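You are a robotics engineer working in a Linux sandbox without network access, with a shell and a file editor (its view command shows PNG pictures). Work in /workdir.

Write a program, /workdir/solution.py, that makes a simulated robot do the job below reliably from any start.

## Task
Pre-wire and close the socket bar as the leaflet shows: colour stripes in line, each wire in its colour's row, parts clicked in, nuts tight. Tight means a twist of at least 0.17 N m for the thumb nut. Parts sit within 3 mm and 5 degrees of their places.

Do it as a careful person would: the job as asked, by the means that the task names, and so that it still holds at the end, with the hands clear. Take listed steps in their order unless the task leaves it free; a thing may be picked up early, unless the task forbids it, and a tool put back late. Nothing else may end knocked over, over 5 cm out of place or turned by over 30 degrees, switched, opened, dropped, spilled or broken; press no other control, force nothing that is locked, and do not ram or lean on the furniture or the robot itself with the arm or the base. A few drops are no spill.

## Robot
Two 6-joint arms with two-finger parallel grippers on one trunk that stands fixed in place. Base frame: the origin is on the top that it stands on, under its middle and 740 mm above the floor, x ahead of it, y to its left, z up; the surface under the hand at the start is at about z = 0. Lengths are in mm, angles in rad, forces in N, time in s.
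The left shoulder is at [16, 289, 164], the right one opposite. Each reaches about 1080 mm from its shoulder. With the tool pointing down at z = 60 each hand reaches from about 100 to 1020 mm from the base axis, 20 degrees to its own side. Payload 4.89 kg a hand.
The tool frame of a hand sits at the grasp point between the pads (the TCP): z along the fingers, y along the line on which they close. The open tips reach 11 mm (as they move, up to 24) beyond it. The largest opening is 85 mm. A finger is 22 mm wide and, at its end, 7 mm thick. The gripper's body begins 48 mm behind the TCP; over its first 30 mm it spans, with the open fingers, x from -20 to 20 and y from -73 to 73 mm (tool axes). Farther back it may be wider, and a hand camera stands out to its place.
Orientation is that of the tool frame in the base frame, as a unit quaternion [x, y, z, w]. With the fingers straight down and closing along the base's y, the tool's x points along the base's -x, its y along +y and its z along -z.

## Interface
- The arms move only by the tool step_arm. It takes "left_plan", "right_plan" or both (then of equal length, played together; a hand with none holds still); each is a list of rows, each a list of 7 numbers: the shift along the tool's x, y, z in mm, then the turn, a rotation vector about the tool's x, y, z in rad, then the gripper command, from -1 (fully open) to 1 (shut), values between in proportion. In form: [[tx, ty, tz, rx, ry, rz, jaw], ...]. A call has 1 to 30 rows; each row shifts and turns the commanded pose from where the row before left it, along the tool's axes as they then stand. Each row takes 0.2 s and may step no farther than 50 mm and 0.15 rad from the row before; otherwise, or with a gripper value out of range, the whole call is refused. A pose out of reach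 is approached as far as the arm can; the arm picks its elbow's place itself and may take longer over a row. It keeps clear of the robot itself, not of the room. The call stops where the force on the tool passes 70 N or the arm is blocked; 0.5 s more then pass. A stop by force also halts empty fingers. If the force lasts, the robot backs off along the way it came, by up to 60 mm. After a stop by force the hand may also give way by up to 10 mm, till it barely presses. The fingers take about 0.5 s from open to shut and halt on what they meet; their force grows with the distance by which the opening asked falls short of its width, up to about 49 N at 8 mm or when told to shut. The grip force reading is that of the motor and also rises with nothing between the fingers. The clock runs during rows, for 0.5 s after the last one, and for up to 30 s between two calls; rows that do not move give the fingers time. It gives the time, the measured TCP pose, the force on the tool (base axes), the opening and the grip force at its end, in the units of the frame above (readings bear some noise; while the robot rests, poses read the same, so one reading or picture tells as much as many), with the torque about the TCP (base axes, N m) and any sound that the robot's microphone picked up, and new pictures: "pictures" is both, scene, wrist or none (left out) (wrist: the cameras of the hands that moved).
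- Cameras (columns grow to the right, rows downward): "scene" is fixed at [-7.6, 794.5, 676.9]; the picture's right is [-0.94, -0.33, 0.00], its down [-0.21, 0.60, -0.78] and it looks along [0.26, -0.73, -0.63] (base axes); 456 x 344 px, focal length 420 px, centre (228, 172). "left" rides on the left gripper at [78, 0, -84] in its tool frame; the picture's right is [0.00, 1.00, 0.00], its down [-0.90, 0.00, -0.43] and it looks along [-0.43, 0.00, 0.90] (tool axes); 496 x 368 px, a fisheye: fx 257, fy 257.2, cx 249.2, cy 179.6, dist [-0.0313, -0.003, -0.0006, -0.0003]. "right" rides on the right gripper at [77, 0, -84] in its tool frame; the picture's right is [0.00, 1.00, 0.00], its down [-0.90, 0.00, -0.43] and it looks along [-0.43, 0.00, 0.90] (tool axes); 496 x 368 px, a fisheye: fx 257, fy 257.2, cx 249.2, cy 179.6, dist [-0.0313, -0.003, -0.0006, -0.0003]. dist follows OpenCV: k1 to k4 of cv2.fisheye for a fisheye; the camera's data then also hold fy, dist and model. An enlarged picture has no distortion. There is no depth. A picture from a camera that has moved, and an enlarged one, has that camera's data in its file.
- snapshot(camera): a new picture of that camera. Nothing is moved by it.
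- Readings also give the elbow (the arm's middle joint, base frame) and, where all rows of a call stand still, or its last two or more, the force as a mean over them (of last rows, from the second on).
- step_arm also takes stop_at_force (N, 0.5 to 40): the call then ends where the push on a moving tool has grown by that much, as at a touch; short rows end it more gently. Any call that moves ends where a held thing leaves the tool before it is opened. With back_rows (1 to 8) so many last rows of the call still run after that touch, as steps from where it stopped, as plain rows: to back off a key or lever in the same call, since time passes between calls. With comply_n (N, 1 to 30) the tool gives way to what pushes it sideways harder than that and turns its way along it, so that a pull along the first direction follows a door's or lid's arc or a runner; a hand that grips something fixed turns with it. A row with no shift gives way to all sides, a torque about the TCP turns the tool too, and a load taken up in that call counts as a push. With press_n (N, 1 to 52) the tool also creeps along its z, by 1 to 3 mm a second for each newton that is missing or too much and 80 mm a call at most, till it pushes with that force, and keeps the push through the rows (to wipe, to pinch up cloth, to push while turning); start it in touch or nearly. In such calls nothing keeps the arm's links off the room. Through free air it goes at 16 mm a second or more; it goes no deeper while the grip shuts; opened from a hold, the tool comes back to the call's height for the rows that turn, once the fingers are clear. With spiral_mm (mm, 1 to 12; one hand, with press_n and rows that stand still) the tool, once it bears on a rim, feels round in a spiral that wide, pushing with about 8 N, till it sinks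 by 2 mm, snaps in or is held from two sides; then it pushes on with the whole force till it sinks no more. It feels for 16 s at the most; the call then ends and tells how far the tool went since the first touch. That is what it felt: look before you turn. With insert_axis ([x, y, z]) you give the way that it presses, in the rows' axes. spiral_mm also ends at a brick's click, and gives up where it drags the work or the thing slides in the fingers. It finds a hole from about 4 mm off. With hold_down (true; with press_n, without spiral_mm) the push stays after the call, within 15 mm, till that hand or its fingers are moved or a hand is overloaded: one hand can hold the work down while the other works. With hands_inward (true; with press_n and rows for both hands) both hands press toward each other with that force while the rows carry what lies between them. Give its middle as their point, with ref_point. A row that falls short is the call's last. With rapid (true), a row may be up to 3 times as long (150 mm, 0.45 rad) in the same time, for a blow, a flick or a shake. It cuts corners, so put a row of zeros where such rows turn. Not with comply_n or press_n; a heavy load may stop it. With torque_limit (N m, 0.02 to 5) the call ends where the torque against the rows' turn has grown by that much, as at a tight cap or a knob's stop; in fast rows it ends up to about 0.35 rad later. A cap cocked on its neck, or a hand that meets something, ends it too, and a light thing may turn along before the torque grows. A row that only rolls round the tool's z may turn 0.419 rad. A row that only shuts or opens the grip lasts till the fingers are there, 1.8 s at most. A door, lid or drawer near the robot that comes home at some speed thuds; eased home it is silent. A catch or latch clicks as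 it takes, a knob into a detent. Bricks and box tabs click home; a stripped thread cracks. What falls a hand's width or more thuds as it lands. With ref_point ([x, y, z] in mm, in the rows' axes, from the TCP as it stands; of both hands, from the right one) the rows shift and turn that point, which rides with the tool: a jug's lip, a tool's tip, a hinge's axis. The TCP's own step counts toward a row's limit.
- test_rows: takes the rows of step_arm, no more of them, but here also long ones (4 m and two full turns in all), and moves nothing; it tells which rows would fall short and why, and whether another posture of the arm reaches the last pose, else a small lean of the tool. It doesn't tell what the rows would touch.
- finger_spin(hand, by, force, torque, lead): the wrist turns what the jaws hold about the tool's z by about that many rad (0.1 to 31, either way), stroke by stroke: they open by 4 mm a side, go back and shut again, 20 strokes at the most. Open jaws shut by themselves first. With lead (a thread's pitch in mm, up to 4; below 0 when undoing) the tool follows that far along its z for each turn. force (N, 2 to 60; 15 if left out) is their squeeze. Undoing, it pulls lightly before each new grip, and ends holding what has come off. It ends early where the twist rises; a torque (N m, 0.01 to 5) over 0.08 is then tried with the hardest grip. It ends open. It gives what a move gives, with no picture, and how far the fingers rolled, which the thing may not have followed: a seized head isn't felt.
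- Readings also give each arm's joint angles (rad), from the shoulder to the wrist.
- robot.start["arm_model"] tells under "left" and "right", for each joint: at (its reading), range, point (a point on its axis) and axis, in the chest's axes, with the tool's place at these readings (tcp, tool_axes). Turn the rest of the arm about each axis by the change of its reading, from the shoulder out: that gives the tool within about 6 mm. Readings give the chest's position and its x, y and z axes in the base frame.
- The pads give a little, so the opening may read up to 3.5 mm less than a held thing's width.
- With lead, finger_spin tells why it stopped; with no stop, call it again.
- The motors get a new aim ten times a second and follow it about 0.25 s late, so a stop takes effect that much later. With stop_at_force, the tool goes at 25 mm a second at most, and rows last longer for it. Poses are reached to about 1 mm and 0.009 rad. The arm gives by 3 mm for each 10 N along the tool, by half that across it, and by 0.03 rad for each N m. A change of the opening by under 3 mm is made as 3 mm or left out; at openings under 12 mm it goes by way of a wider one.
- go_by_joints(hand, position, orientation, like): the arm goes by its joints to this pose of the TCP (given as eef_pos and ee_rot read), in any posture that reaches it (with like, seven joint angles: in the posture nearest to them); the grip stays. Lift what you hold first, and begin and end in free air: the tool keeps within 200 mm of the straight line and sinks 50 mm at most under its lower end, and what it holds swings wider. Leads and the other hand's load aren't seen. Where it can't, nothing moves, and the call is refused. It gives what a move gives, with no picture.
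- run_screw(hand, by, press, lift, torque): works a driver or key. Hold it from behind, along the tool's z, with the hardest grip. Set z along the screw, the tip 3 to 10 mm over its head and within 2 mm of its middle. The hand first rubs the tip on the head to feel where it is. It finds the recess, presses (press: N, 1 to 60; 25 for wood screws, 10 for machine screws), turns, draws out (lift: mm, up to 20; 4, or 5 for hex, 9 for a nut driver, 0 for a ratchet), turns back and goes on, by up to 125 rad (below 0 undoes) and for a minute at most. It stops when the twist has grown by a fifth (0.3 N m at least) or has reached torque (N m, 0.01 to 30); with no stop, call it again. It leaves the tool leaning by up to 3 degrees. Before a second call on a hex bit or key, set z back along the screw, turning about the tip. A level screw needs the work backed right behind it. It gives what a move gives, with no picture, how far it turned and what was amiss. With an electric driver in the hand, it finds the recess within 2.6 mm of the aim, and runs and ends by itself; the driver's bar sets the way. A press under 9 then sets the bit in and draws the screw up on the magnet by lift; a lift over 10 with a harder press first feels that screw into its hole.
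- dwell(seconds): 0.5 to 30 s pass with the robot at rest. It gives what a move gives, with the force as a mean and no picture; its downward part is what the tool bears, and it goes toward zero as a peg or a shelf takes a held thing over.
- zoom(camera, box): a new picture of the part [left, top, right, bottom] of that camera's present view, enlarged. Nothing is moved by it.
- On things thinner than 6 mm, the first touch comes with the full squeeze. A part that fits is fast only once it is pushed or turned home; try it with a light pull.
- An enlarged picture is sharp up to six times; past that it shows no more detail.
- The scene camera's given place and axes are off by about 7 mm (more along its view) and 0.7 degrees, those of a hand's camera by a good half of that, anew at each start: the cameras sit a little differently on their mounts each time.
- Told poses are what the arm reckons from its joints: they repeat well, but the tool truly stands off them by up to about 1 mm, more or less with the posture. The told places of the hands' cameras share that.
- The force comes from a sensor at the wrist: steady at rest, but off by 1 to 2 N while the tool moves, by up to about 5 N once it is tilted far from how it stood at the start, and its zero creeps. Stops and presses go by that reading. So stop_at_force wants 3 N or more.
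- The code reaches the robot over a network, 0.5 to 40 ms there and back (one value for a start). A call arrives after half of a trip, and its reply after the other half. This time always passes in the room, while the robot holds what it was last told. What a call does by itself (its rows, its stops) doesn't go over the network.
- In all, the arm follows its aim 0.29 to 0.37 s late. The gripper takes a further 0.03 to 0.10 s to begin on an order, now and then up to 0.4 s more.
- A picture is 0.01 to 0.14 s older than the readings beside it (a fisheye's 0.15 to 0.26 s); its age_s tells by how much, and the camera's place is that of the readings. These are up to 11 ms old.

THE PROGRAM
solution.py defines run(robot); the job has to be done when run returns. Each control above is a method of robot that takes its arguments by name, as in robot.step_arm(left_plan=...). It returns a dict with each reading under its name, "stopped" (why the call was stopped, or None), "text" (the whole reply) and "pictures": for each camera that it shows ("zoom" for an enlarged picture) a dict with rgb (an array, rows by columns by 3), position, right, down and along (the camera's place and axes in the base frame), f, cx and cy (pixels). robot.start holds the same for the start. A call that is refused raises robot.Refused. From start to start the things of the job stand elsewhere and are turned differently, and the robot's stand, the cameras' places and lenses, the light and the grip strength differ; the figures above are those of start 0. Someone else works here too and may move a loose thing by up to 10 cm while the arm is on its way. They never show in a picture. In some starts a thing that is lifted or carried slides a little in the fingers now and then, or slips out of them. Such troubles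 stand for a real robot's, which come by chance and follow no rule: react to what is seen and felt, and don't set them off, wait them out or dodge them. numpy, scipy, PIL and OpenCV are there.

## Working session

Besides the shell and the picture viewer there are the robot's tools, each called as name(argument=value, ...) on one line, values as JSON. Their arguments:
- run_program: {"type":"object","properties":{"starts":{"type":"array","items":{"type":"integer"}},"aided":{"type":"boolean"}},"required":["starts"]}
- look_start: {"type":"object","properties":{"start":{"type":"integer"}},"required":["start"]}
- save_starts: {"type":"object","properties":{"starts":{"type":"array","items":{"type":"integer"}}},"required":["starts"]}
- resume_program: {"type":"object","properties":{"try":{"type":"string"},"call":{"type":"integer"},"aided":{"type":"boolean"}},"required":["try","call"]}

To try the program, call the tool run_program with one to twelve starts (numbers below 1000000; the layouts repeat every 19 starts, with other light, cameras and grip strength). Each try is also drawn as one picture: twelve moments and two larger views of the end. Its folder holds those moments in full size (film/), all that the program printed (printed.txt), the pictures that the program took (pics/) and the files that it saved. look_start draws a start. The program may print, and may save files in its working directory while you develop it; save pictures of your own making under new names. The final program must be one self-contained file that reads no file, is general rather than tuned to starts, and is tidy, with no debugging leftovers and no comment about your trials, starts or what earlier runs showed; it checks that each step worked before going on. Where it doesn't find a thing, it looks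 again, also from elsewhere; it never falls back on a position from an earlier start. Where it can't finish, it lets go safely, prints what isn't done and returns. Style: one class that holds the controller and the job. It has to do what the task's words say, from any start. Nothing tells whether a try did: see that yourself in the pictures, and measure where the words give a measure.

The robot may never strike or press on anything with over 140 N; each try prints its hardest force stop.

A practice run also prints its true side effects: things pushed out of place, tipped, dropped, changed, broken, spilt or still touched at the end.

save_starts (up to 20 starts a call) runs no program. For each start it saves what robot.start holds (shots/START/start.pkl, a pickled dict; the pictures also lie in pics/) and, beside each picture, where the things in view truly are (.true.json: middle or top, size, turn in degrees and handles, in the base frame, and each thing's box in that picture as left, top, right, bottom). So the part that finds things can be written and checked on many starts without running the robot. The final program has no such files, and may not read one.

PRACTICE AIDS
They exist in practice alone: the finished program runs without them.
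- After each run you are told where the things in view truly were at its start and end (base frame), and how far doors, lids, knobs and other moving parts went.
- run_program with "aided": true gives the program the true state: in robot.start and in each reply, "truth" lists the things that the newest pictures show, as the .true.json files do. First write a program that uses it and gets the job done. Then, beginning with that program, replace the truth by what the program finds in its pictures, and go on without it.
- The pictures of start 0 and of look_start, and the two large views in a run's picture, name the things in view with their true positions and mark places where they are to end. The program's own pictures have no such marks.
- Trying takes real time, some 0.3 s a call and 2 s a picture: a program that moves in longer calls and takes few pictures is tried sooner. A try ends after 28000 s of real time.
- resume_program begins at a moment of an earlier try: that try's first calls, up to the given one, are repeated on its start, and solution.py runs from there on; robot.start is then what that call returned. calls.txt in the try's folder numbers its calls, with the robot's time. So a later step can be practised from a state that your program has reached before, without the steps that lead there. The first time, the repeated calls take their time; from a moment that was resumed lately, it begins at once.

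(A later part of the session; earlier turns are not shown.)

```bash
cd /workdir && cat src/c_ctrl.py src/d_look.py
```

```text
# ---------------------------------------------------------------- the controller

class Failed(Exception):
    """The job can't be finished."""


class Retry(Exception):
    """A step went wrong in a way that a fresh look may mend."""


class SocketBarJob:
    """One hand works at a time. Loose parts are kept in the base frame, fitted ones in the bar's
    frame and the held one in the tool's; lost is the point at which a part went missing."""

    def __init__(self, robot):
        self.robot = robot
        self.state = robot.start
        self.aim = {hand: self.tool(hand) for hand in HANDS}
        self.opening = {hand: self.state[f"{hand}_opening"] for hand in HANDS}
        self.lens = {hand: dict(robot.start["pictures"][hand]) for hand in HANDS}
        self.picture_size = {h: np.array(self.lens[h].pop("rgb").shape[1::-1]) for h in HANDS}
        self.told_mount = {h: inv(self.tool(h)) @ camera_pose(self.lens[h]) for h in HANDS}
        self.mount = dict(self.told_mount)
        self.base = {h: np.array(robot.start["arm_model"][h]["point"][0][:2]) for h in HANDS}
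        self.hand = self.bar = self.held = self.grip = self.lost = None
        self.loose, self.fitted = [], []
        self.clicked = self.popped = False

    # ------------------------------------------------------------ motion

    def tool(self, hand=None):
        hand = hand or self.hand
        turn = Rotation.from_quat(self.state[f"{hand}_ee_rot"]).as_rotvec()
        return pose(self.state[f"{hand}_eef_pos"], turn)

    def width(self):
        return self.state[f"{self.hand}_opening"]

    def force(self):
        return np.array(self.state[f"{self.hand}_ft_force"])

    def rows(self, path, step, turn):
        """Rows that lead the commanded pose straight through the poses of path."""
        jaw = float(np.clip(1 - self.opening[self.hand] / 42.5, -1, 1))
        poses = interpolate(self.aim[self.hand], path, step, turn)
        steps = [inv(here) @ there for here, there in zip(poses, poses[1:])]
        return [[*each[:3, 3].tolist(), *rotvec_of(each).tolist(), jaw] for each in steps]

    def move(self, *path, opening=None, step=45.0, turn=0.14, rest=0, **options):
        """Runs through path and returns why the arm was stopped, or None."""
        hand = self.hand
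        if opening is not None:
            self.opening[hand] = opening
        path = path or (self.aim[hand],)
        rows = self.rows([*path] + [path[-1]] * rest, step, turn)
        for first in range(0, len(rows), 30):
            self.state = self.robot.step_arm(**{f"{hand}_plan": rows[first:first + 30]}, **options)
            text = self.state["text"]
            stopped = self.state["stopped"] or ("out of reach" if "out of reach" in text else None)
            self.clicked |= "heard" in text and ("snap" in text or "click" in text)
            self.popped |= "heard" in text and "pop" in text
            if stopped:
                break
        self.aim[hand] = self.reckon_aim(path[-1], "press_n" in options, rest)
        if self.held:
            self.check_hold(stopped)
        return stopped

    def check_hold(self, stopped):
        name = self.held.kind.name
        if "left the tool" in str(stopped) or self.width() < 1.2:
            self.lost, self.held = transform(self.tool(), self.held.middle), None
            raise Retry(f"the {name} slipped out of the fingers")
        if abs(self.width() - self.grip.width) > 4:
            self.grip = replace(self.grip, width=self.width())
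            raise Retry(f"the {name} has turned in the fingers")

    def reckon_aim(self, goal, pressed, rested):
        """The commanded pose after a move. After a rest in free air it is drawn toward the measured
        one, so that the next move makes up for the arm's error at the tip of the tool or its load."""
        tool, text = self.tool(), self.state["text"]
        if "now the measured one" in text or "out of reach" in text:
            return tool
        if pressed or self.state["stopped"]:
            give = self.force()[2] / STIFFNESS
            return shift(*(tool - goal)[:2, 3], (tool - goal)[2, 3] - give) @ goal
        tip = self.held.pose[:3, 3] if self.held else (0, 0, 20)
        return shift(*(0.7 * bool(rested) * (transform(tool, tip) - transform(goal, tip)))) @ goal

    def bearing(self, hand, position):
        """Direction in which the arm points with its tool at a position."""
        x, y = position[:2] - self.base[hand]
        return np.arctan2(y, x) - SIDE[hand] * np.arcsin(min(1, WRIST_OFFSET / np.hypot(x, y)))

    def twist(self, hand, tool):
        return abs(wrap(heading_of(tool) - self.bearing(hand, tool[:3, 3])))

    def spare_reach(self, hand, tool):
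        """By how much a tool pose lies within the arm's range and clear of the rest of the robot, roughly."""
        wrist, heel = transform(tool, [(0, 0, -260), (0, 0, -140)]) - (*self.base[hand], 0)
        rim = transform(tool, [(0, 0, -140), (100, 0, -100), (-50, 0, -100), (0, 73, -60), (0, -73, -60),
                               (0, 50, 0), (0, -50, 0)])
        apart = norm(rim[:, :2] - self.base[OTHER[hand]], axis=1)
        return min(arm_length(wrist[2]) - norm(wrist[:2]), norm(heel[:2]) - 235,
                   815 + 0.4 * wrist[0] - SIDE[hand] * wrist[1], 150 * (2.95 - self.twist(hand, tool)),
                   apart.min() - 100, apart[0] - 45 - 0.4 * heel[2])

    def solids(self, but=None):
        if self.bar is None:
            return [(shift(z=PLATE_TOP), TABLE)]
        mounted = FIXTURES + [(part.pose, part.kind.extent) for part in self.fitted]
        return ([(self.bar @ frame, each) for frame, each in mounted] +
                [(part.pose, part.kind.extent) for part in self.loose if part is not but])

    def clearance(self, obstacles, tool):
        """The least gap that the gripper and its load would have at a tool pose."""
        gap = obstacles.gap(tool, gripper_boxes(max(self.opening[self.hand], self.width())))
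        if self.held:
            gap = min(gap, obstacles.gap(tool @ self.held.pose, self.held.kind.extent[None]))
        return gap

    def kept_in_range(self, tool):
        """A tool pose, moved level as far as it takes to keep off both bases and within the arm's length."""
        for hand, back, least in ((OTHER[self.hand], 0, 215), (self.hand, 140, 245), (self.hand, 260, 0)):
            *out, z = transform(tool, (0, 0, -back)) - (*self.base[hand], 0)
            most = np.inf if least else arm_length(z) - 15
            tool = shift(*(unit(np.array(out)) * np.clip(norm(out), least, most) - out)) @ tool
        return tool

    def route(self, start, goal, height):
        """Poses from start to goal by way of a height, round the arms' bases and within the wrist's turn."""
        ends = []
        for end in (start, goal):
            x, y, z = self.kept_in_range(shift(z=max(0, height - end[2, 3])) @ end)[:3, 3]
            bearing, yaw = self.bearing(self.hand, np.array([x, y])), heading_of(end)
            lean = rotvec_of(inv(pointing_down((0, 0, 0), yaw)) @ end)
            ends.append(np.r_[x, y, z, bearing + wrap(yaw - bearing), lean])
        return [self.kept_in_range(pointing_down(values[:3], values[3]) @ pose(rotvec=values[4:]))
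                for values in np.linspace(*ends, 7)] + [goal]

    def within_reach(self, *tools, hover=0.0):
        """Whether the arm can go to these poses, to each from so far above it."""
        path, here = [], self.aim[self.hand]
        for tool in tools:
            above = shift(z=hover) @ tool
            path += self.route(here, above, 140)[::2] + [above, tool]
            here = above
        plan = {f"{self.hand}_plan": self.rows(path, 400, 1.5)[:30]}
        return "fall short" not in self.robot.test_rows(**plan)["text"]

    def travel(self, goal, opening=None, exactly=True):
        """Goes to goal by the lowest route that is well clear of everything."""
        obstacles, start, lowest = Obstacles(self.solids()), self.aim[self.hand], 140
        if opening is not None:
            self.opening[self.hand] = opening
        if self.held:
            load = transform(self.held.pose, corners([self.held.kind.extent]))
            lowest = CARRY_HEIGHT + max(24, load[:, 2].max())
        routes = []
        for height in np.arange(lowest, 330, 15):
            path = self.route(start, goal, height)
            gaps = [self.clearance(obstacles, tool) for tool in interpolate(start, path, 15, 0.2)
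                    if min(distance(tool, start), distance(tool, goal)) > 20]
            routes.append((min([12, *gaps]) - 0.01 * height, path))
            if min([12, *gaps]) == 12:
                break
        path = max(routes, key=lambda route: route[0])[1]
        stopped = self.move(*path, step=30 if self.held else 45, rest=2)
        if stopped and (exactly or self.state["stopped"]):
            raise Retry("the arm was stopped on its way")

    def swing(self, bearing):
        """Folds the arm and turns it about its base."""
        hand = self.hand
        here = self.bearing(hand, self.aim[hand][:3, 3])
        folded = pointing_down((220, WRIST_OFFSET * SIDE[hand], 350))
        path = [upright((*self.base[hand], 0), b) @ folded for b in np.linspace(here, bearing, 6)]
        self.move(*self.route(self.aim[hand], path[0], 200), *path[1:], opening=85)

    def take_over(self, hand):
        """Tucks the other arm away behind the bench and brings this one out."""
        if self.hand != hand:
            self.hand = OTHER[hand]
            self.swing(1.5 * SIDE[self.hand])
            self.hand = hand
            self.swing(-0.1 * SIDE[hand])

    def hand_for(self, point):
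        """The hand that can best go round a point."""
        return min(HANDS, key=lambda hand: abs(norm(point[:2] - self.base[hand]) - 520) + 120 * (hand != self.hand))

    # ------------------------------------------------------------ pictures

    def zoom(self, point, radius):
        """An enlarged view of a ball around a point."""
        hand = self.hand
        lens = {**self.lens[hand], "pose": self.tool() @ self.mount[hand]}
        size = self.picture_size[hand]
        half = np.clip(radius / pixel_size(lens, point), 20, 170)
        middle = np.clip(project(lens, point), half, size - half)
        frame = [int(round(v)) for v in (*(middle - half), *(middle + half))]
        picture = self.robot.zoom(camera=hand, box=frame)["pictures"]["zoom"]
        tool = camera_pose(picture) @ inv(self.told_mount[hand])
        fingers = gripper_boxes(self.width())[:9] + box(0.5, 0.5, 0.5)
        return {**picture, "hand": hand, "point": point, "tool": tool, "pose": tool @ self.mount[hand],
                "solids": [(tool, fingers)]}

    def face(self, point, span, yaw=None, pitch=0.1, above=0.2):
        """Sets the camera on a point span away, as nearly with that yaw and pitch as the arm can.

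        The point then lies so far above the picture's middle, clear of the fingers.
        """
        yaw = self.bearing(self.hand, point) if yaw is None else yaw
        obstacles = Obstacles(self.solids())

        def viewpoint(turn, tip):
            tool = pointing_down((0, 0, 0), yaw + turn, pitch + tip)
            return shift(*(point - transform(tool @ self.mount[self.hand], (0, -above * span, span)))) @ tool

        def cost(option):
            tool = viewpoint(*option)
            return (abs(option[0]) + 2 * abs(option[1]) + max(0, 10 - self.spare_reach(self.hand, tool)) +
                    max(0, 15 - self.clearance(obstacles, tool)))

        options = sorted(product(np.arange(-12, 13) * 0.25, np.arange(-6, 5) * 0.1), key=cost)
        tools = [viewpoint(*option) for option in options[:24:2]]
        self.travel(next(filter(self.within_reach, tools), tools[0]), exactly=False)


    # ------------------------------------------------------------ finding things

    def find_bar(self):
        for y in (100, -100, 300, -300):
            point = np.array([300, y, PLATE_TOP])
            self.face(point, 400)
            self.bar = find_plate(self.zoom(point, 220), point, 280)
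            if self.bar is not None:
                return
        raise Failed("the frame was not found")

    def calibrate(self):
        """Finds the camera's true place on the hand, and the bar's, from views of the patches."""
        hand, sightings = self.hand, []
        middle = self.bar @ shift(PATCH_X)
        point, yaw = middle[:3, 3], yaw_of(middle)
        twist = self.bearing(hand, point) - yaw
        for turn, pitch, span, aside in sorted(CALIBRATION_VIEWS, key=lambda v: wrap(v[0] - twist)):
            target = transform(middle @ upright((0, 0, 0), turn), (0, aside, 0))
            self.face(target, span, yaw + turn, pitch, above=0)
            view = self.zoom(point, 45)
            for guess in find_stripes(view, middle, 45, 0.5):
                plate, share = fit([view], PATCHES, guess @ shift(-PATCH_X), LEVEL)
                if share > 0.8:
                    sightings.append((view, find_edges(view, PATCHES.outline, plate, 0.5)))
        if len(sightings) < 5:
            raise Failed(f"the {hand} camera could not be calibrated")

        def unpack(values):
            return (self.told_mount[hand] @ pose(values[:3], values[3:6]),
                    middle @ upright(values[6:9], values[9]) @ shift(-PATCH_X))

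        def misses(values):
            mount, bar = unpack(values)
            return np.concatenate([150 * values[3:6]] + [
                edges[2] * edge_errors({**view, "pose": view["tool"] @ mount}, PATCHES.outline, bar, edges)
                for view, edges in sightings])

        values = least_squares(misses, np.zeros(10), x_scale="jac").x
        result = least_squares(misses, values, loss="soft_l1", f_scale=0.5, x_scale="jac")
        self.mount[hand], self.bar = unpack(result.x)
        self.say('cal', hand, len(sightings), result.x[:6] * [1,1,1,57,57,57], np.std(result.fun), self.bar)

    def on_bench(self, point):
        """Whether a point lies on the work board or near it, and not on the robot."""
        apart = min(norm(point[:2] - base) for base in (*self.base.values(), (0, 0)))
        return apart > 100 and least_gap(MAT[None], transform(inv(self.bar), [point])) < 210

    def note(self, sightings):
        """Adds what wide views, each with its aim and radius, show to the known loose parts."""
        for finder, (view, point, radius) in product((find_cover, find_modules, find_black_parts), sightings):
            for part in finder(view, shift(*point[:2], self.bar[2, 3] + MAT_TOP), 1.25 * radius):
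                ray = part.pose[:3, 3] - view["pose"][:3, 3]
                drop = min(0, floor_at(self.bar, part.middle)[2] - self.bar[2, 3] - MAT_TOP)
                part.pose = shift(*(ray * drop / ray[2])) @ part.pose
                known = [(frame, each[None]) for frame, each in self.solids()[4:]]
                room = min(least_gap(each, transform(inv(frame), [part.middle])) for frame, each in known)
                if room > 8 and self.on_bench(part.middle) and in_sight(view, part.middle[None], known).all():
                    self.loose.append(part)
                    self.say('noted', part.kind.name, part.pose)

    def survey_rack(self):
        """Finds the wires in the rack anew."""
        point, views = transform(self.bar, (*RACK.mean(0)[:2], 15)), []
        for turn in (-2.4, 2.4):
            self.face(point, 300, yaw_of(self.bar) + turn, pitch=-0.35, above=0.1)
            views.append(self.zoom(point, 115))
        wires = sorted(find_standing_wires(views, self.bar), key=lambda part: distance(part.pose, self.bar))
        self.loose = wires + [part for part in self.loose if not part.racked]
        for part in wires: self.say('wire', part.kind.name, inv(self.bar) @ part.pose)

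    def survey(self):
        """Finds all loose parts anew that stand upright."""
        sightings, self.loose = [], []
        self.take_over("right")
        for x in SURVEY_X:
            point = transform(self.bar, (x, -45, 0))
            self.face(point, 410, pitch=0.2)
            sightings.append((self.zoom(point, 200), point, 200))
        if not any(part.kind is TAILS["blue"] for part in self.fitted):
            self.survey_rack()
        self.note(sightings)
        self.loose.sort(key=lambda part: distance(part.pose, self.bar))

    def striped(self):
        """The poses of the known faces that bear stripes or patches."""
        return ([self.bar @ shift(PATCH_X)] + [part.pose for part in self.loose if part.kind in MODULES] +
                [self.bar @ part.pose for part in self.fitted if part.kind in MODULES])

    def is_new(self, top):
        return all(distance(top, known) > 22 for known in self.striped())

    def known_solids(self, kind):
        """The known solids, a little enlarged, that have a kind's shade on them, and the others."""
        parts = self.loose + [Part(part.kind, self.bar @ part.pose) for part in self.fitted]
        alike = [(self.bar @ LEAFLET[0], LEAFLET[1])]
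        alike += [(part.pose, part.kind.extent) for part in parts if part.kind.shade == kind.shade]
        if kind.is_wire:
            alike += [(frame @ shift(y=ROWS[kind.shade]), box(7, 3.5, 0)) for frame in self.striped()]
        elif kind.shade == "black" and not any(part.kind is COVER for part in self.fitted):
            alike.append((self.bar, FRAME))
        others = [] if kind.is_wire else self.solids()[2:]
        return [[(frame, each + box(2.5, 2.5, 2.5)) for frame, each in solids] for solids in (alike, others)]

    def examine(self, kind, point):
        """Measures a part that may lie in any way near a point, from three sides; None if there is none."""
        radius, views = norm(np.ptp(kind.extent, axis=0)) / 2 + 25, []
        self.take_over(self.hand_for(point))
        for turn in (-2.1, 0, 2.1):
            self.face(point, 175 + radius, self.bearing(self.hand, point) + turn, pitch=-0.25, above=0.1)
            views.append(self.zoom(point, radius))
        tops = list(filter(self.is_new, find_module_tops(views, kind, point))) if kind in MODULES else []
        for top in tops[:3]:
            found, share = refine(views, kind, top, 5.0)
            if share > 0.8:
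                self.say('examine', kind.name, found, 'misfit', -1, 'share', share, 'from', point)
                return Part(kind, found, views)
        rough, misfit = search_pose(misfit_of(views, kind, *self.known_solids(kind)), kind, point)
        found, share = settle_pose(views, kind, rough)
        self.say('examine', kind.name, found, 'misfit', misfit, 'share', share, 'from', point)
        return Part(kind, found, views) if misfit < 0.55 and (share > 0.5 or kind in MODULES) else None

    def look_around(self, kind, point, turn):
        """Adds a part of a kind to the loose ones if a wide view around a point leads to one."""
        self.take_over(self.hand_for(point))
        self.face(point, 340, self.bearing(self.hand, point) + turn, pitch=0.3, above=0.15)
        view, height = self.zoom(point, 150), point[2] + np.ptp(kind.extent, axis=0).min() / 2
        places = [part.middle for part in find_modules(view, shift(*point), 180)
                  if part.kind is kind and self.is_new(part.pose)]
        places += [point_at(view, patch.mean(0), height) for patch in find_strays(view, kind, *self.known_solids(kind))]
        places = [place for i, place in enumerate(places)
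                  if self.on_bench(place) and all(norm(place - other) > 25 for other in places[:i])]
        self.say('strays', *places)
        for place in places[:3]:
            part = self.examine(kind, place)
            if part:
                self.loose.append(part)
                return True
        return False

    def choose(self, kind):
        """The loose part of a kind that was met last. Looks for one that is lost, and all over the
        board if none is known."""
        def known():
            return [part for part in self.loose if part.kind is kind]

        lost, self.lost = self.lost, None
        if lost is not None:
            any(self.look_around(kind, floor_at(self.bar, lost), turn) for turn in (0, 2, -2))
        if not known():
            self.survey()
        for turn, y, x in product((0, 2), (-45, 120), SURVEY_X):
            if known():
                return known()[-1]
            self.look_around(kind, transform(self.bar, (x, y, MAT_TOP)), turn)
        raise Failed(f"no {kind.name} is in sight")

    def close_up(self, kind, frame, spare=0.0):
        centre, radius = kind.focus
        return self.zoom(transform(frame, centre), radius + spare)

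    def miss(self, part):
        """Gives up a part's place, so that it is looked for afresh."""
        self.loose.remove(part)
        if part.racked:
            self.survey_rack()
        else:
            self.lost = part.middle
        raise Retry(f"the {part.kind.name} is not where it was")

    def inspect(self, part, heading):
        """Measures a loose part: if it stands upright, from beside the heading of its grip."""
        kind, point = part.kind, transform(part.pose, part.kind.focus[0])
        if tilt_of(part.pose) < 0.2:
            yaw = self.bearing(self.hand, point)
            if heading is not None:
                yaw = heading - 1.3 * np.sign(wrap(heading - yaw))
            self.face(point, 215, yaw, pitch=0.0, above=0.1)
            views = [self.close_up(kind, part.pose, 5)]
            found, share = best_fit(lambda guess: refine(views, kind, guess, level=True), beside(part.pose, 4))
            self.say('inspect', kind.name, found, share, 'd', distance(found, part.pose))
            if share > (0.55 if part.racked else 0.8):
                part.pose, part.views = found, views
                return
        self.loose.remove(part)
        examined = None if part.racked else self.examine(kind, part.middle)
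        self.loose.append(part)
        if examined is None:
            self.miss(part)
        part.pose, part.views = examined.pose, examined.views

    def locate(self, part):
        """Makes sure from close above that a part is still there, and refines its pose."""
        kind = part.kind
        view = self.close_up(kind, part.pose, 3)
        found = refine([view, *part.views], kind, part.pose, 2.0)[0]
        share = fit([view], kind.shape, found, (0.3, 0.3, 0.3, 0, 0, 0), (0.6,))[1]
        hull = transform(part.pose, kind.hull)
        misfit = misfit_of([view], kind)(hull[None, in_sight(view, hull)])[0, 0] if in_sight(view, hull).any() else 0
        self.say('locate', kind.name, found, share, 'd', distance(found, part.pose), 'misfit', misfit)
        if share > 0.5:
            part.pose = found
        elif misfit > 0.5:
            self.miss(part)

    def seat_view(self, kind, seat):
        """A view of what lies around a part's seat, past the held part."""
        view = self.zoom(transform(self.bar, (*seat[:2, 3], 45 if kind in (BUSH, NUT) else 10)), kind.surround)
        view["solids"].append((view["tool"] @ self.held.pose, self.held.kind.extent[None] + box(1, 1, 1)))
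        return view

    def sight_bar(self, kind, seat, views):
        """Measures the bar anew around a part's seat. A nut has to meet its stud, the bush the tails."""
        shown = [part for part in self.fitted if part.kind is COVER]
        outlines = [] if shown else [STUDS.outline, PATCHES.outline]
        shown = shown or [part for part in self.fitted if part.kind in MODULES]
        outline = np.vstack(outlines + [moved(part.kind.shape.outline, part.pose) for part in shown])
        spot = shift(*seat[:2, 3], shown[0].pose[2, 3] if shown else 0)
        body = np.array([part.kind.extent + part.pose[:3, 3] - (0, 0, 1.5 * (part in shown))
                         for part in self.fitted] + [FRAME - (0, 0, 1)])
        shape = Shape(outline[norm(outline[:, :2] - spot[:2, 3], axis=1) < kind.surround], body)
        slack = (3, 3, 0.1 + 0.7 * (len(views) > 1), 0, 0, 0.003)
        bar, share = best_fit(lambda guess: fit(views, shape, guess, slack, (2.5, 1.2, 0.6), spot),
                              beside(self.bar, 3.5))
        self.say('bar', inv(self.bar @ spot) @ bar @ spot, share)
        if share > 0.5:
            self.bar = bar
        if kind in (NUT, BUSH):
            guide = STUDS if kind is NUT else TAIL_ENDS
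            bar, share = fit(views, guide, self.bar, (1, 1, 0, 0, 0, 0), (1.5, 1.0, 0.5))
            self.say('guide', inv(self.bar @ spot) @ bar @ spot, share)
            self.bar = bar

    def sight_held(self):
        """Measures how the held part sits between the fingers, in which it may have slid."""
        kind, guess = self.held.kind, self.tool() @ self.held.pose
        view = self.close_up(kind, guess, 4)
        pads = pointing_down(transform(view["tool"], (0, 0, 18)), heading_of(view["tool"]))
        slack = (0.4 if kind.is_wire else 1.0, 0.5, 2.5, 0.005, 0.15 if self.grip.shallow else 0.01, 0.01)
        found, share = best_fit(lambda each: fit([view], kind.shape, each, slack, (1.8, 1.0, 0.6), inv(guess) @ pads),
                                [shift(z=-slide) @ guess for slide in (0, 3, 6, 9, 12, -3, -6)])
        self.say('held', inv(pads) @ found @ inv(guess) @ pads, share)
        if share > 0.55:
            self.held.pose = inv(view["tool"]) @ found
```

```bash
cd /workdir && cat src/e_plan.py src/f_job.py dev/dbg.py
```

```text
    # ------------------------------------------------------------ planning

    def free_spot(self, but=None):
        """The point of the mat, in the bar's frame, that has the most room around it."""
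        solids = [(inv(frame) @ self.bar, each[None]) for frame, each in self.solids(but)[2:]]

        def merit(point):
            room = min(least_gap(each, transform(frame, [point])) for frame, each in solids)
            return room - 0.05 * abs(transform(self.bar, point)[1])

        return max(product(range(-320, 340, 20), range(-140, 40, 20), [MAT_TOP]), key=merit)

    def grip_costs(self, kind, place, obstacles, seated=False, roll=0.0):
        """How awkward each pair of hand and grip is that can hold a part at a pose."""
        costs = {}
        for grip in kind.grips:
            tool = place @ grip.rolled(roll)
            lean = np.pi - tilt_of(tool)
            if lean > 1.1 or (seated and not grip.firm):
                continue
            room = gripper_boxes(grip.width + FINGER_ROOM, grip.width)
            gap = obstacles.gap(shift(z=1.5 * grip.shallow) @ tool, room)
            for hand in HANDS if gap > 0.3 else ():
                spare = min(self.spare_reach(hand, shift(z=z) @ tool) for z in (0, PICK_HOVER))
                if spare > -15:
                    costs[hand, grip] = (grip.cost / 2 + (12 if seated else 4) * lean + 0.5 * max(0, 4 - gap) +
                                         0.1 * max(0, 8 - gap) + 0.1 * max(0, 15 - spare) +
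                                         0.1 * self.twist(hand, tool) + 0.7 * (hand != self.hand))
        return costs

    def moves(self, part, seat):
        """The ways to move a part on, cheapest first: cost, hand, grip, its roll, goal in the bar's frame,
        and whether that is the seat. Where no grip suits both ends well, the part goes by way of the mat."""
        kind, obstacles = part.kind, Obstacles(self.solids(part))
        here = [(key, roll, cost + 10 * abs(roll) + 3 * part.tried.count(key[1]))
                for roll in (ROLLS if kind in MODULES else (0,))
                for key, cost in self.grip_costs(kind, part.pose, obstacles, roll=roll).items()]

        def ranked(goals):
            options = []
            for key, roll, cost in here:
                ends = [(cost + costs[key], *key, roll, goal, last) for goal, last, costs in goals if key in costs]
                options += sorted(ends, key=lambda option: option[0])[:2]
            return sorted(options, key=lambda option: option[0])

        seats = [seat @ upright((0, 0, 0), 2 * np.pi * i / kind.turns) for i in range(kind.turns)]
        goals = seats = [(goal, True, self.grip_costs(kind, self.bar @ goal, obstacles, True)) for goal in seats]
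        yield from (option for option in ranked(seats)[:12] if option[0] < 10)
        spot = self.free_spot(part)
        places = [kind.resting(spot, yaw, rest) for rest in kind.rests for yaw in ALONG + ACROSS]
        stages = [(place, self.grip_costs(kind, self.bar @ place, obstacles)) for place in places]
        for _ in range(2):
            onward = [min((costs[key] + cost for _, _, after in goals for key, cost in after.items() if key in costs),
                          default=np.inf) for _, costs in stages]
            goals = seats + [(place, False, {key: cost + rest + 3 for key, cost in costs.items()})
                             for (place, costs), rest in zip(stages, onward) if rest < np.inf]
        yield from sorted(ranked(goals)[:200], key=lambda option: option[0] + 3 * (option[1] != self.hand))

    def plan(self, part, seat):
        """Grip, roll, goal and finality of the best move that an arm can make, with that arm brought out."""
        reached = {}
        for cost, hand, grip, roll, goal, last in self.moves(part, seat):
            tool = part.pose @ grip.rolled(roll)
            if (hand, grip, roll) not in reached:
                self.take_over(hand)
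                reached[hand, grip, roll] = self.within_reach(tool, hover=PICK_HOVER)
            if reached[hand, grip, roll]:
                self.take_over(hand)
                if self.within_reach(tool, self.bar @ goal @ grip.tool, hover=PICK_HOVER):
                    self.say('plan', part.kind.name, hand, 'last', last, 'cost', cost, 'w', grip.width, 'lean', np.pi - tilt_of(tool), np.pi - tilt_of(goal @ grip.tool), 'roll', roll, grip.tool[:3, 3], goal)
                    return grip, roll, goal, last
        return None
    # ------------------------------------------------------------ handling

    def pick(self, part, grip, roll):
        kind = part.kind
        self.travel(shift(z=PICK_HOVER) @ part.pose @ grip.rolled(roll), opening=grip.width + FINGER_ROOM)
        self.locate(part)
        part.views, part.tried = (), (*part.tried, grip)
        tool = part.pose @ grip.rolled(roll)
        self.move(shift(z=30) @ tool, rest=1)
        if self.move(shift(z=3 * grip.shallow) @ tool, step=5, rest=1, stop_at_force=10):
            raise Retry(f"a finger met something beside the {kind.name}")
        if grip.shallow:
            self.move(shift(z=-4.5) @ tool, step=0.6, stop_at_force=4)
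            self.say('floor', (self.tool() - tool)[:3, 3])
            self.move(shift(z=0.9) @ self.tool(), rest=1)
        slip = inv(self.tool()) @ tool
        self.move(opening=0)
        if abs(self.width() - grip.width) > 2.5:
            raise Retry(f"the {kind.name} is not between the fingers")
        self.loose.remove(part)
        in_hand = pose(slip[:3, 3] * (1, 0, 1), rotvec_of(slip) * (0, 1, 0)) @ inv(grip.tool)
        self.held, self.grip = Part(kind, in_hand), grip
        lifted = shift(*(15 * part.pose[:3, 2] if part.racked else (0, 0, 15))) @ self.aim[self.hand]
        self.move(*interpolate(self.aim[self.hand], [lifted], 8, 0.1)[1:], shift(z=PICK_HOVER - 15) @ lifted, step=21)

    def release(self):
        """Lets go and draws back; returns the part as it was left."""
        part = Part(self.held.kind, self.tool() @ self.held.pose)
        self.held = None
        self.move(opening=max(13, self.grip.width + 8))
        self.move(shift(z=PICK_HOVER) @ self.aim[self.hand], step=20, rest=1)
        return part

    def set_down(self, place):
        self.travel(shift(z=35) @ self.bar @ place @ inv(self.held.pose))
        self.sight_held()
        goal = self.bar @ place @ inv(self.held.pose)
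        self.move(shift(z=8) @ goal, step=10, stop_at_force=10)
        self.move(shift(z=-10) @ goal, step=1, stop_at_force=4)
        self.move(self.tool())
        self.loose.append(self.release())

    def lay_aside(self):
        """Lowers whatever is held, however it sits in the fingers, onto the mat."""
        spot = transform(self.bar, self.free_spot())
        self.travel(shift(*(spot + (0, 0, 100) - self.tool()[:3, 3])) @ self.tool(), exactly=False)
        self.move(shift(z=-85) @ self.tool(), step=3, stop_at_force=4)
        self.move(self.tool())
        self.lost = self.release().middle

    def line_up(self, seat):
        """Sights the bar past the held part, brings that over its seat and sights it too."""
        kind, views = self.held.kind, []
        above = shift(z=kind.hover) @ self.bar @ seat @ inv(self.held.pose)
        asides = [(0, 0)] if kind.is_wire and not self.grip.shallow else [(-40, 50), (-40, -50)]
        asides = [(0, 80), (0, -80)] if kind is COVER else asides
        axes, obstacles = upright((0, 0, 0), heading_of(above)), Obstacles(self.solids())
        stations = [shift(*transform(axes, (x, y, 0))) @ above for x, y in asides]
        for tool in sorted(stations, key=lambda tool: distance(tool, self.tool())):
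            while len(stations) > 1 and tool[2, 3] < 250 and self.clearance(obstacles, tool) < 14:
                tool = shift(z=10) @ tool
            self.travel(tool, exactly=False)
            views.append(self.seat_view(kind, seat))
        self.sight_bar(kind, seat, views)
        if distance(self.tool(), above) > 5:
            self.travel(shift(z=kind.hover) @ self.bar @ seat @ inv(self.held.pose))
        self.sight_held()

    def insert(self, seat):
        """Feeds the held part into its seat and pushes it on; a wire is in only once it has clicked."""
        def goal():
            return self.bar @ seat @ inv(self.held.pose)

        def entered():
            return self.clicked or (self.tool() - goal())[2, 3] < kind.home

        def goes_home():
            self.push(shift(z=(goal() - self.aim[self.hand])[2, 3]) @ self.aim[self.hand], kind.pushes)
            self.move(self.tool())
            return self.clicked or not kind.is_wire

        kind = self.held.kind
        for _ in range(4):
            self.line_up(seat)
            self.move(shift(z=kind.hover) @ goal(), shift(z=kind.entry) @ goal(), step=12, rest=1)
            self.say('entry', (self.tool() @ self.held.pose - goal() @ self.held.pose)[:2, 3])
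            self.move(shift(z=-1) @ goal(), step=1.5 + kind.entry / 30, stop_at_force=11)
            self.say('lowered', (self.tool() - goal())[2, 3], 'off', (self.tool() @ self.held.pose - goal() @ self.held.pose)[:2, 3])
            if not (entered() or kind.is_wire):
                self.sight_held()
            if entered() and goes_home():
                return
            self.move(rest=1, press_n=20 if kind.is_wire or kind in MODULES else 9, spiral_mm=3,
                      insert_axis=(-goal()[2, :3]).tolist())
            self.say('spiral', (self.tool() - goal())[:3, 3], self.clicked)
            if entered() and goes_home():
                return
            self.move(shift(z=kind.hover) @ goal(), step=15)
        raise Retry(f"the {kind.name} does not go in")

    def push(self, goal, forces):
        """Pushes down past goal, harder each time, till something clicks."""
        for force in forces:
            if not self.clicked:
                self.move(shift(z=-force / STIFFNESS) @ goal, step=2)

    def press_home(self, kind, seat):
        """Presses a part that stands in its seat home with the finger tips; tells whether it is."""
        opening = 38.5 if kind is BUSH else 0
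        top = transform(self.bar @ seat, (0, 0, kind.extent[1, 2] + tip_reach(opening)))
        tools = [pointing_down(top, yaw_of(self.bar) + yaw) for yaw in (ACROSS if kind.is_wire else ALONG)]
        tool = min(tools, key=lambda tool: self.twist(self.hand, tool))
        self.travel(shift(z=45) @ tool, opening=opening)
        self.move(shift(z=12) @ tool, step=8)
        self.push(tool, (25, 40, 55))
        height = (self.tool() - tool)[2, 3]
        self.say('pressed', height, self.clicked)
        self.move(shift(z=PICK_HOVER) @ tool, step=15, rest=1)
        return self.clicked or (not kind.is_wire and -2.5 < height < 1)

    def tighten(self, seat, height):
        """Spins down the nut whose top stands so high over its seat; tells whether it got tight."""
        nut = shift(z=height) @ self.bar @ seat
        tool = pointing_down(transform(nut, (0, 0, tip_reach(25) - 8.5)), self.bearing(self.hand, nut[:3, 3]))
        self.travel(shift(z=30) @ tool, opening=36)
        self.move(tool, step=8, rest=1)
        for _ in range(6):
            self.state = self.robot.finger_spin(hand=self.hand, by=31, force=15, torque=NUT_TORQUE, lead=1.0)
            self.aim[self.hand] = self.tool()
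            tight = "torque" in str(self.state["stopped"])
            if tight:
                break
        self.move(shift(z=PICK_HOVER) @ self.tool(), step=15, rest=1)
        return tight

    def sits_home(self, kind, seat):
        """Whether a look shows a part right in its seat."""
        place = self.bar @ seat
        found, share = fit([self.close_up(kind, place)], kind.shape, place, (3, 3, 3, 0, 0, 0.01), (2.5, 1.2, 0.6))
        self.say('check', inv(place) @ found, share)
        return share > 0.45 and distance(found, place) < 3.5

    def fasten(self, part, seat):
        """Clicks or screws home a part that has been left in its seat, and checks that it is."""
        kind = part.kind
        if kind is NUT:
            done = self.tighten(seat, (part.pose - self.bar @ seat)[2, 3]) and self.sits_home(kind, seat)
        elif kind is COVER:
            done = self.sits_home(kind, seat)
        else:
            done = self.clicked or (kind not in TAILS.values() and self.press_home(kind, seat))
        if not done:
            self.loose.append(part)
            raise Retry(f"the {kind.name} is not home")

    # ------------------------------------------------------------ the job

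    def stands_in(self, part, seat):
        """Whether a loose part only wants fastening."""
        kind, off = part.kind, inv(self.bar @ seat) @ part.pose
        turn = wrap(yaw_of(off) * kind.turns) / kind.turns * (kind.turns < 8)
        return (norm(off[:2, 3]) < 2.5 and off[2, 3] < kind.home and tilt_of(off) < 0.15 and abs(turn) < 0.08 and
                kind not in TAILS.values())

    def advance(self, kind, seat):
        """Takes a part of a kind one move nearer to its seat; tells whether it is fitted."""
        part = self.choose(kind)
        move = self.plan(part, seat)
        if not part.views or part.views[0]["hand"] != self.hand:
            self.inspect(part, move and heading_of(part.pose @ move[0].tool))
            move = self.plan(part, seat)
        self.clicked = False
        if self.stands_in(part, seat):
            self.loose.remove(part)
            self.fasten(replace(part, views=()), seat)
            return True
        if move is None:
            self.loose.remove(part)
            self.loose.insert(0, replace(part, views=()))
            raise Retry(f"the {kind.name} can't be gripped where it lies")
        grip, roll, goal, last = move
        if part.views[0]["hand"] != self.hand:
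            return False
        self.pick(part, grip, roll)
        if not last:
            self.set_down(goal)
            return False
        self.insert(goal)
        part = self.release()
        self.say('released', (part.pose - self.bar @ seat)[2, 3], 'clicked', self.clicked)
        self.fasten(part, seat)
        return True

    def back_off(self):
        """Frees the hand and lifts it."""
        if not self.held:
            self.move(opening=min(85, max(self.width(), self.opening[self.hand] - FINGER_ROOM) + FINGER_ROOM))
        self.move(shift(z=np.clip(130 - self.tool()[2, 3], 0, 60)) @ self.tool(), step=20)
        if self.held:
            self.lay_aside()

    def install(self, kind, seat):
        troubled = False
        for _ in range(14):
            try:
                if troubled:
                    self.back_off()
                troubled = False
                if self.advance(kind, seat):
                    self.fitted.append(Part(kind, seat))
                    return
            except Retry as reason:
                print(f"Trying again: {reason}.")
                self.say('RETRY', reason)
                troubled = True
        raise Failed(f"the {kind.name} could not be fitted")

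    def prepare(self):
        self.hand = "left"
        self.swing(0.1)
        self.hand = None
        self.take_over("left")
        self.find_bar()
        self.calibrate()
        self.take_over("right")
        self.calibrate()
        self.survey()

    def run(self):
        try:
            if self.bar is None:
                self.prepare()
            for kind, seat in STEPS[len(self.fitted):]:
                self.save()
                self.say('=====', len(self.fitted), kind.name)
                self.install(kind, seat)
            self.save()
            print("The socket bar is assembled.")
        except (Failed, Retry, self.robot.Refused) as reason:
            print(f"Stopped: {reason}. Not fitted:", ", ".join(kind.name for kind, _ in STEPS[len(self.fitted):]))
            self.say('STOPPED', reason)
            self.back_off()
        self.swing(-0.1 * SIDE[self.hand])


import pickle, time, sys, traceback
np.set_printoptions(precision=2,suppress=True,linewidth=170)
def desc(T): return f"{T[:3,3]} r{np.degrees(rotvec_of(upright((0,0,0),-yaw_of(T))@T))[:2]} yaw {np.degrees(yaw_of(T)):.2f}"
class Spy:
    """logs every call to log.txt"""
    def __init__(s,robot):
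        s._r=robot; s.start=robot.start; s.Refused=robot.Refused; s.n=0; s.log=open('log.txt','w',buffering=1)
    def __getattr__(s,name):
        f=getattr(s._r,name)
        def call(**k):
            r=f(**k); s.n+=1
            if 'truth' in r: s.truth=r['truth']
            if name=='test_rows':
                if 'fall short' in r['text']: print(f'#{s.n} test',r['text'][:200].replace('\n',' '),file=s.log)
                return r
            if name in('zoom','snapshot'):
                if 'truth' in r: s.truth=r['truth']
                return r
            hs=[h for h in HANDS if h+'_plan' in k or k.get('hand')==h] or HANDS
            known=('time','chest','head','left_','right_','left joints','right joints','stopped','pictures')
            extra=[l for l in r['text'].split('\n') if not l.startswith(known)]
            opts={a:b for a,b in k.items() if not a.endswith('_plan') and a!='hand'}
            for h in hs:
                q=Rotation.from_quat(r[h+'_ee_rot']).as_matrix()
                print(f"#{s.n} {r['time']:.0f}s {name[:4]} {h[0]} {r[h+'_eef_pos']} y{np.degrees(np.arctan2(-q[0,1],q[1,1])):.1f} t{np.degrees(np.arccos(min(1,-q[2,2]))):.1f} F{r[h+'_ft_force']} o{r[h+'_opening']} g{r[h+'_grip_force']}",opts or '',r['stopped'] or '',*extra,file=s.log)
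            return r
        return call
class Dbg(SocketBarJob):
    def say(s,*a): print('  ',*[desc(x) if isinstance(x,np.ndarray) and x.shape==(4,4) else round(float(x),2) if isinstance(x,float) else x for x in a],file=s.robot.log)
    def tell(s,*names):
        T=s.robot.__dict__.get('truth')
        if T:
            T=T['things'] if isinstance(T,dict) else T
            for t in T:
                if any(n in t['name'] for n in names): s.say('TRUE',t['name'],t['centre'],t['yaw'],t['tilt'])
            s.say('BELIEF bar',s.bar,*(['held',transform(s.tool()@s.held.pose,s.held.kind.extent.mean(0))] if s.held else []))
    def zoom(s,*a,**k):
        v=super().zoom(*a,**k)
        d=dict(v); d['rgb']=cv2.imencode('.png',v['rgb'])[1]; d['hand']=s.hand; d['mount']=s.mount[s.hand]; d['bar']=s.bar; d['point']=a[0]; d['width']=s.width(); d['truth']=s.robot.__dict__.get('truth')
        pickle.dump(d,open(f'v{s.robot.n:04d}.pkl','wb')); s.say('view',s.robot.n); return v
    def save(s):
        d={k:v for k,v in s.__dict__.items() if k not in('robot','state','loose','fitted','held','grip')}
        d['loose']=[(p.kind.name,p.pose) for p in s.loose]; d['fitted']=[(p.kind.name,p.pose) for p in s.fitted]
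        with open('states.pkl','ab') as f: pickle.dump((s.robot.n,d),f)
        s.say('SAVED at call',s.robot.n)
    @classmethod
    def restore(cls,robot,run,n):
        import glob
        a=str(run).split('.')
        s=cls.__new__(cls); f=open(glob.glob(f'/workdir/runs/{int(a[0]):03d}_start'+(a[1] if len(a)>1 else '*')+'/states.pkl')[0],'rb')
        while True:
            try: m,d=pickle.load(f)
            except EOFError: break
            if m>n: break
            s.__dict__.update(d); at=m
        assert at==n,(at,n)
        K={k.name:k for k,_ in STEPS}
        s.loose=[Part(K[k],T) for k,T in s.loose]; s.fitted=[Part(K[k],T) for k,T in s.fitted]; s.held=s.grip=s.lost=None; s.loose.sort(key=lambda p: distance(p.pose,s.bar)) if int(a[0])<39 else 0
        s.state=robot.start; s.robot=Spy(robot); s.robot.n=n; return s
import builtins
def print(*a,**k):
    if 'file' in k or not str(a[0]).startswith('Trying'): builtins.print(*[x[:160] if isinstance(x,str) and 'file' not in k and not x.startswith('Trace') and len(a)>1 else x for x in a],**k)
```

```bash
cd /workdir && grep -n "pop" runs/04[0-4]*/log.txt | cut -c1-260; cat dev/raw.sh; cat mk; cat dev/ed.py
```

```text
runs/044_start16/log.txt:655:#536 876s step l [302.0, 53.1, 93.2] y-4.0 t0.8 F[-0.6, 0.2, 0.9] o18.8 g49.8 {'stop_at_force': 11} stopped in row 16 (left hand): the force on the tool changed by as much as was asked; the commanded pose now lies on the row's line
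runs/044_start6/log.txt:569:#464 749s step l [287.4, 204.5, 96.5] y-0.1 t0.8 F[1.0, -2.1, 1.8] o3.7 g42.0 {'press_n': 20, 'spiral_mm': 3, 'insert_axis': [-0.00566174383891334, -0.002274413412089007, 0.9999813856769202]}  the left tool went since the first touc
runs/044_start9/log.txt:622:#512 813s step l [301.9, 154.6, 89.4] y-0.1 t0.3 F[-7.2, 4.2, 40.5] o18.9 g41.1   heard: pop
#!/bin/bash
# raw.sh RUN.START FROM TO [width]
r=${1%%.*}; s=${1#*.}
awk -v a=$2 -v b=$3 '/^#/{n=substr($1,2)+0} /^   view/{n=$2+0} n>=a&&n<=b&&!/^   view/' /workdir/runs/$(printf %03d $r)_start$s/log.txt | sed -E "s/, 'insert_axis[^}]*//; s/stopped in row [0-9]+ \((left|right) hand\)://; s/the force on the tool changed.*tool got/FSTOP/; s/; the commanded pose is now the measured one//; s/the (left|right) tool went since the first touch:/went/; s/ step / /; s/  +/ /g; s/\{'stop_at_force': ([0-9]+)\}/sf\1/; s/\{'press_n': 9, 'spiral_mm': 3\}/SPIRAL/; s/it sank and bears again, or is held from two sides/SANK/; s/hand out of reach, approached as far as the arm can/OOR/; s/[0-9]+s //" | cut -c1-${4:-150}
#!/bin/bash
# mk full [LIMIT] | mk res RUN CALL [LIMIT] | mk tN
cd /workdir
case $1 in
 full) mkr="Dbg(Spy(robot))"; lim=${2:-99};;
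 res) mkr="Dbg.restore(robot,'$2',$3)"; lim=${4:-99};;
 *) cat src/[a-y]_*.py dev/dbg.py dev/$1.py > solution.py; python3 -c "import ast;ast.parse(open('solution.py').read())"; exit;;
esac
cat src/[a-y]_*.py dev/dbg.py > solution.py
cat >> solution.py <<EOR
def run(robot):
  j=$mkr; del STEPS[$lim:]
  try: j.run()
  except Exception: j.say(traceback.format_exc()); print(traceback.format_exc()[-600:])
EOR
python3 -c "import ast;ast.parse(open('solution.py').read())" && echo built
def sub(p,a,b):
    p=p if '/' in p else 'src/'+p+'.py'; s=open(p).read()
    assert s.count(a)==1,(p,s.count(a),a[:60])
    open(p,'w').write(s.replace(a,b))
def between(p,a,b,new):
    """replace from a up to (not including) b"""
    p=p if '/' in p else 'src/'+p+'.py'; s=open(p).read()
    assert s.count(a)==1,(p,s.count(a),a[:60])
    i=s.index(a); j=s.index(b,i+1) if b else len(s)
    open(p,'w').write(s[:i]+new+s[j:])
```

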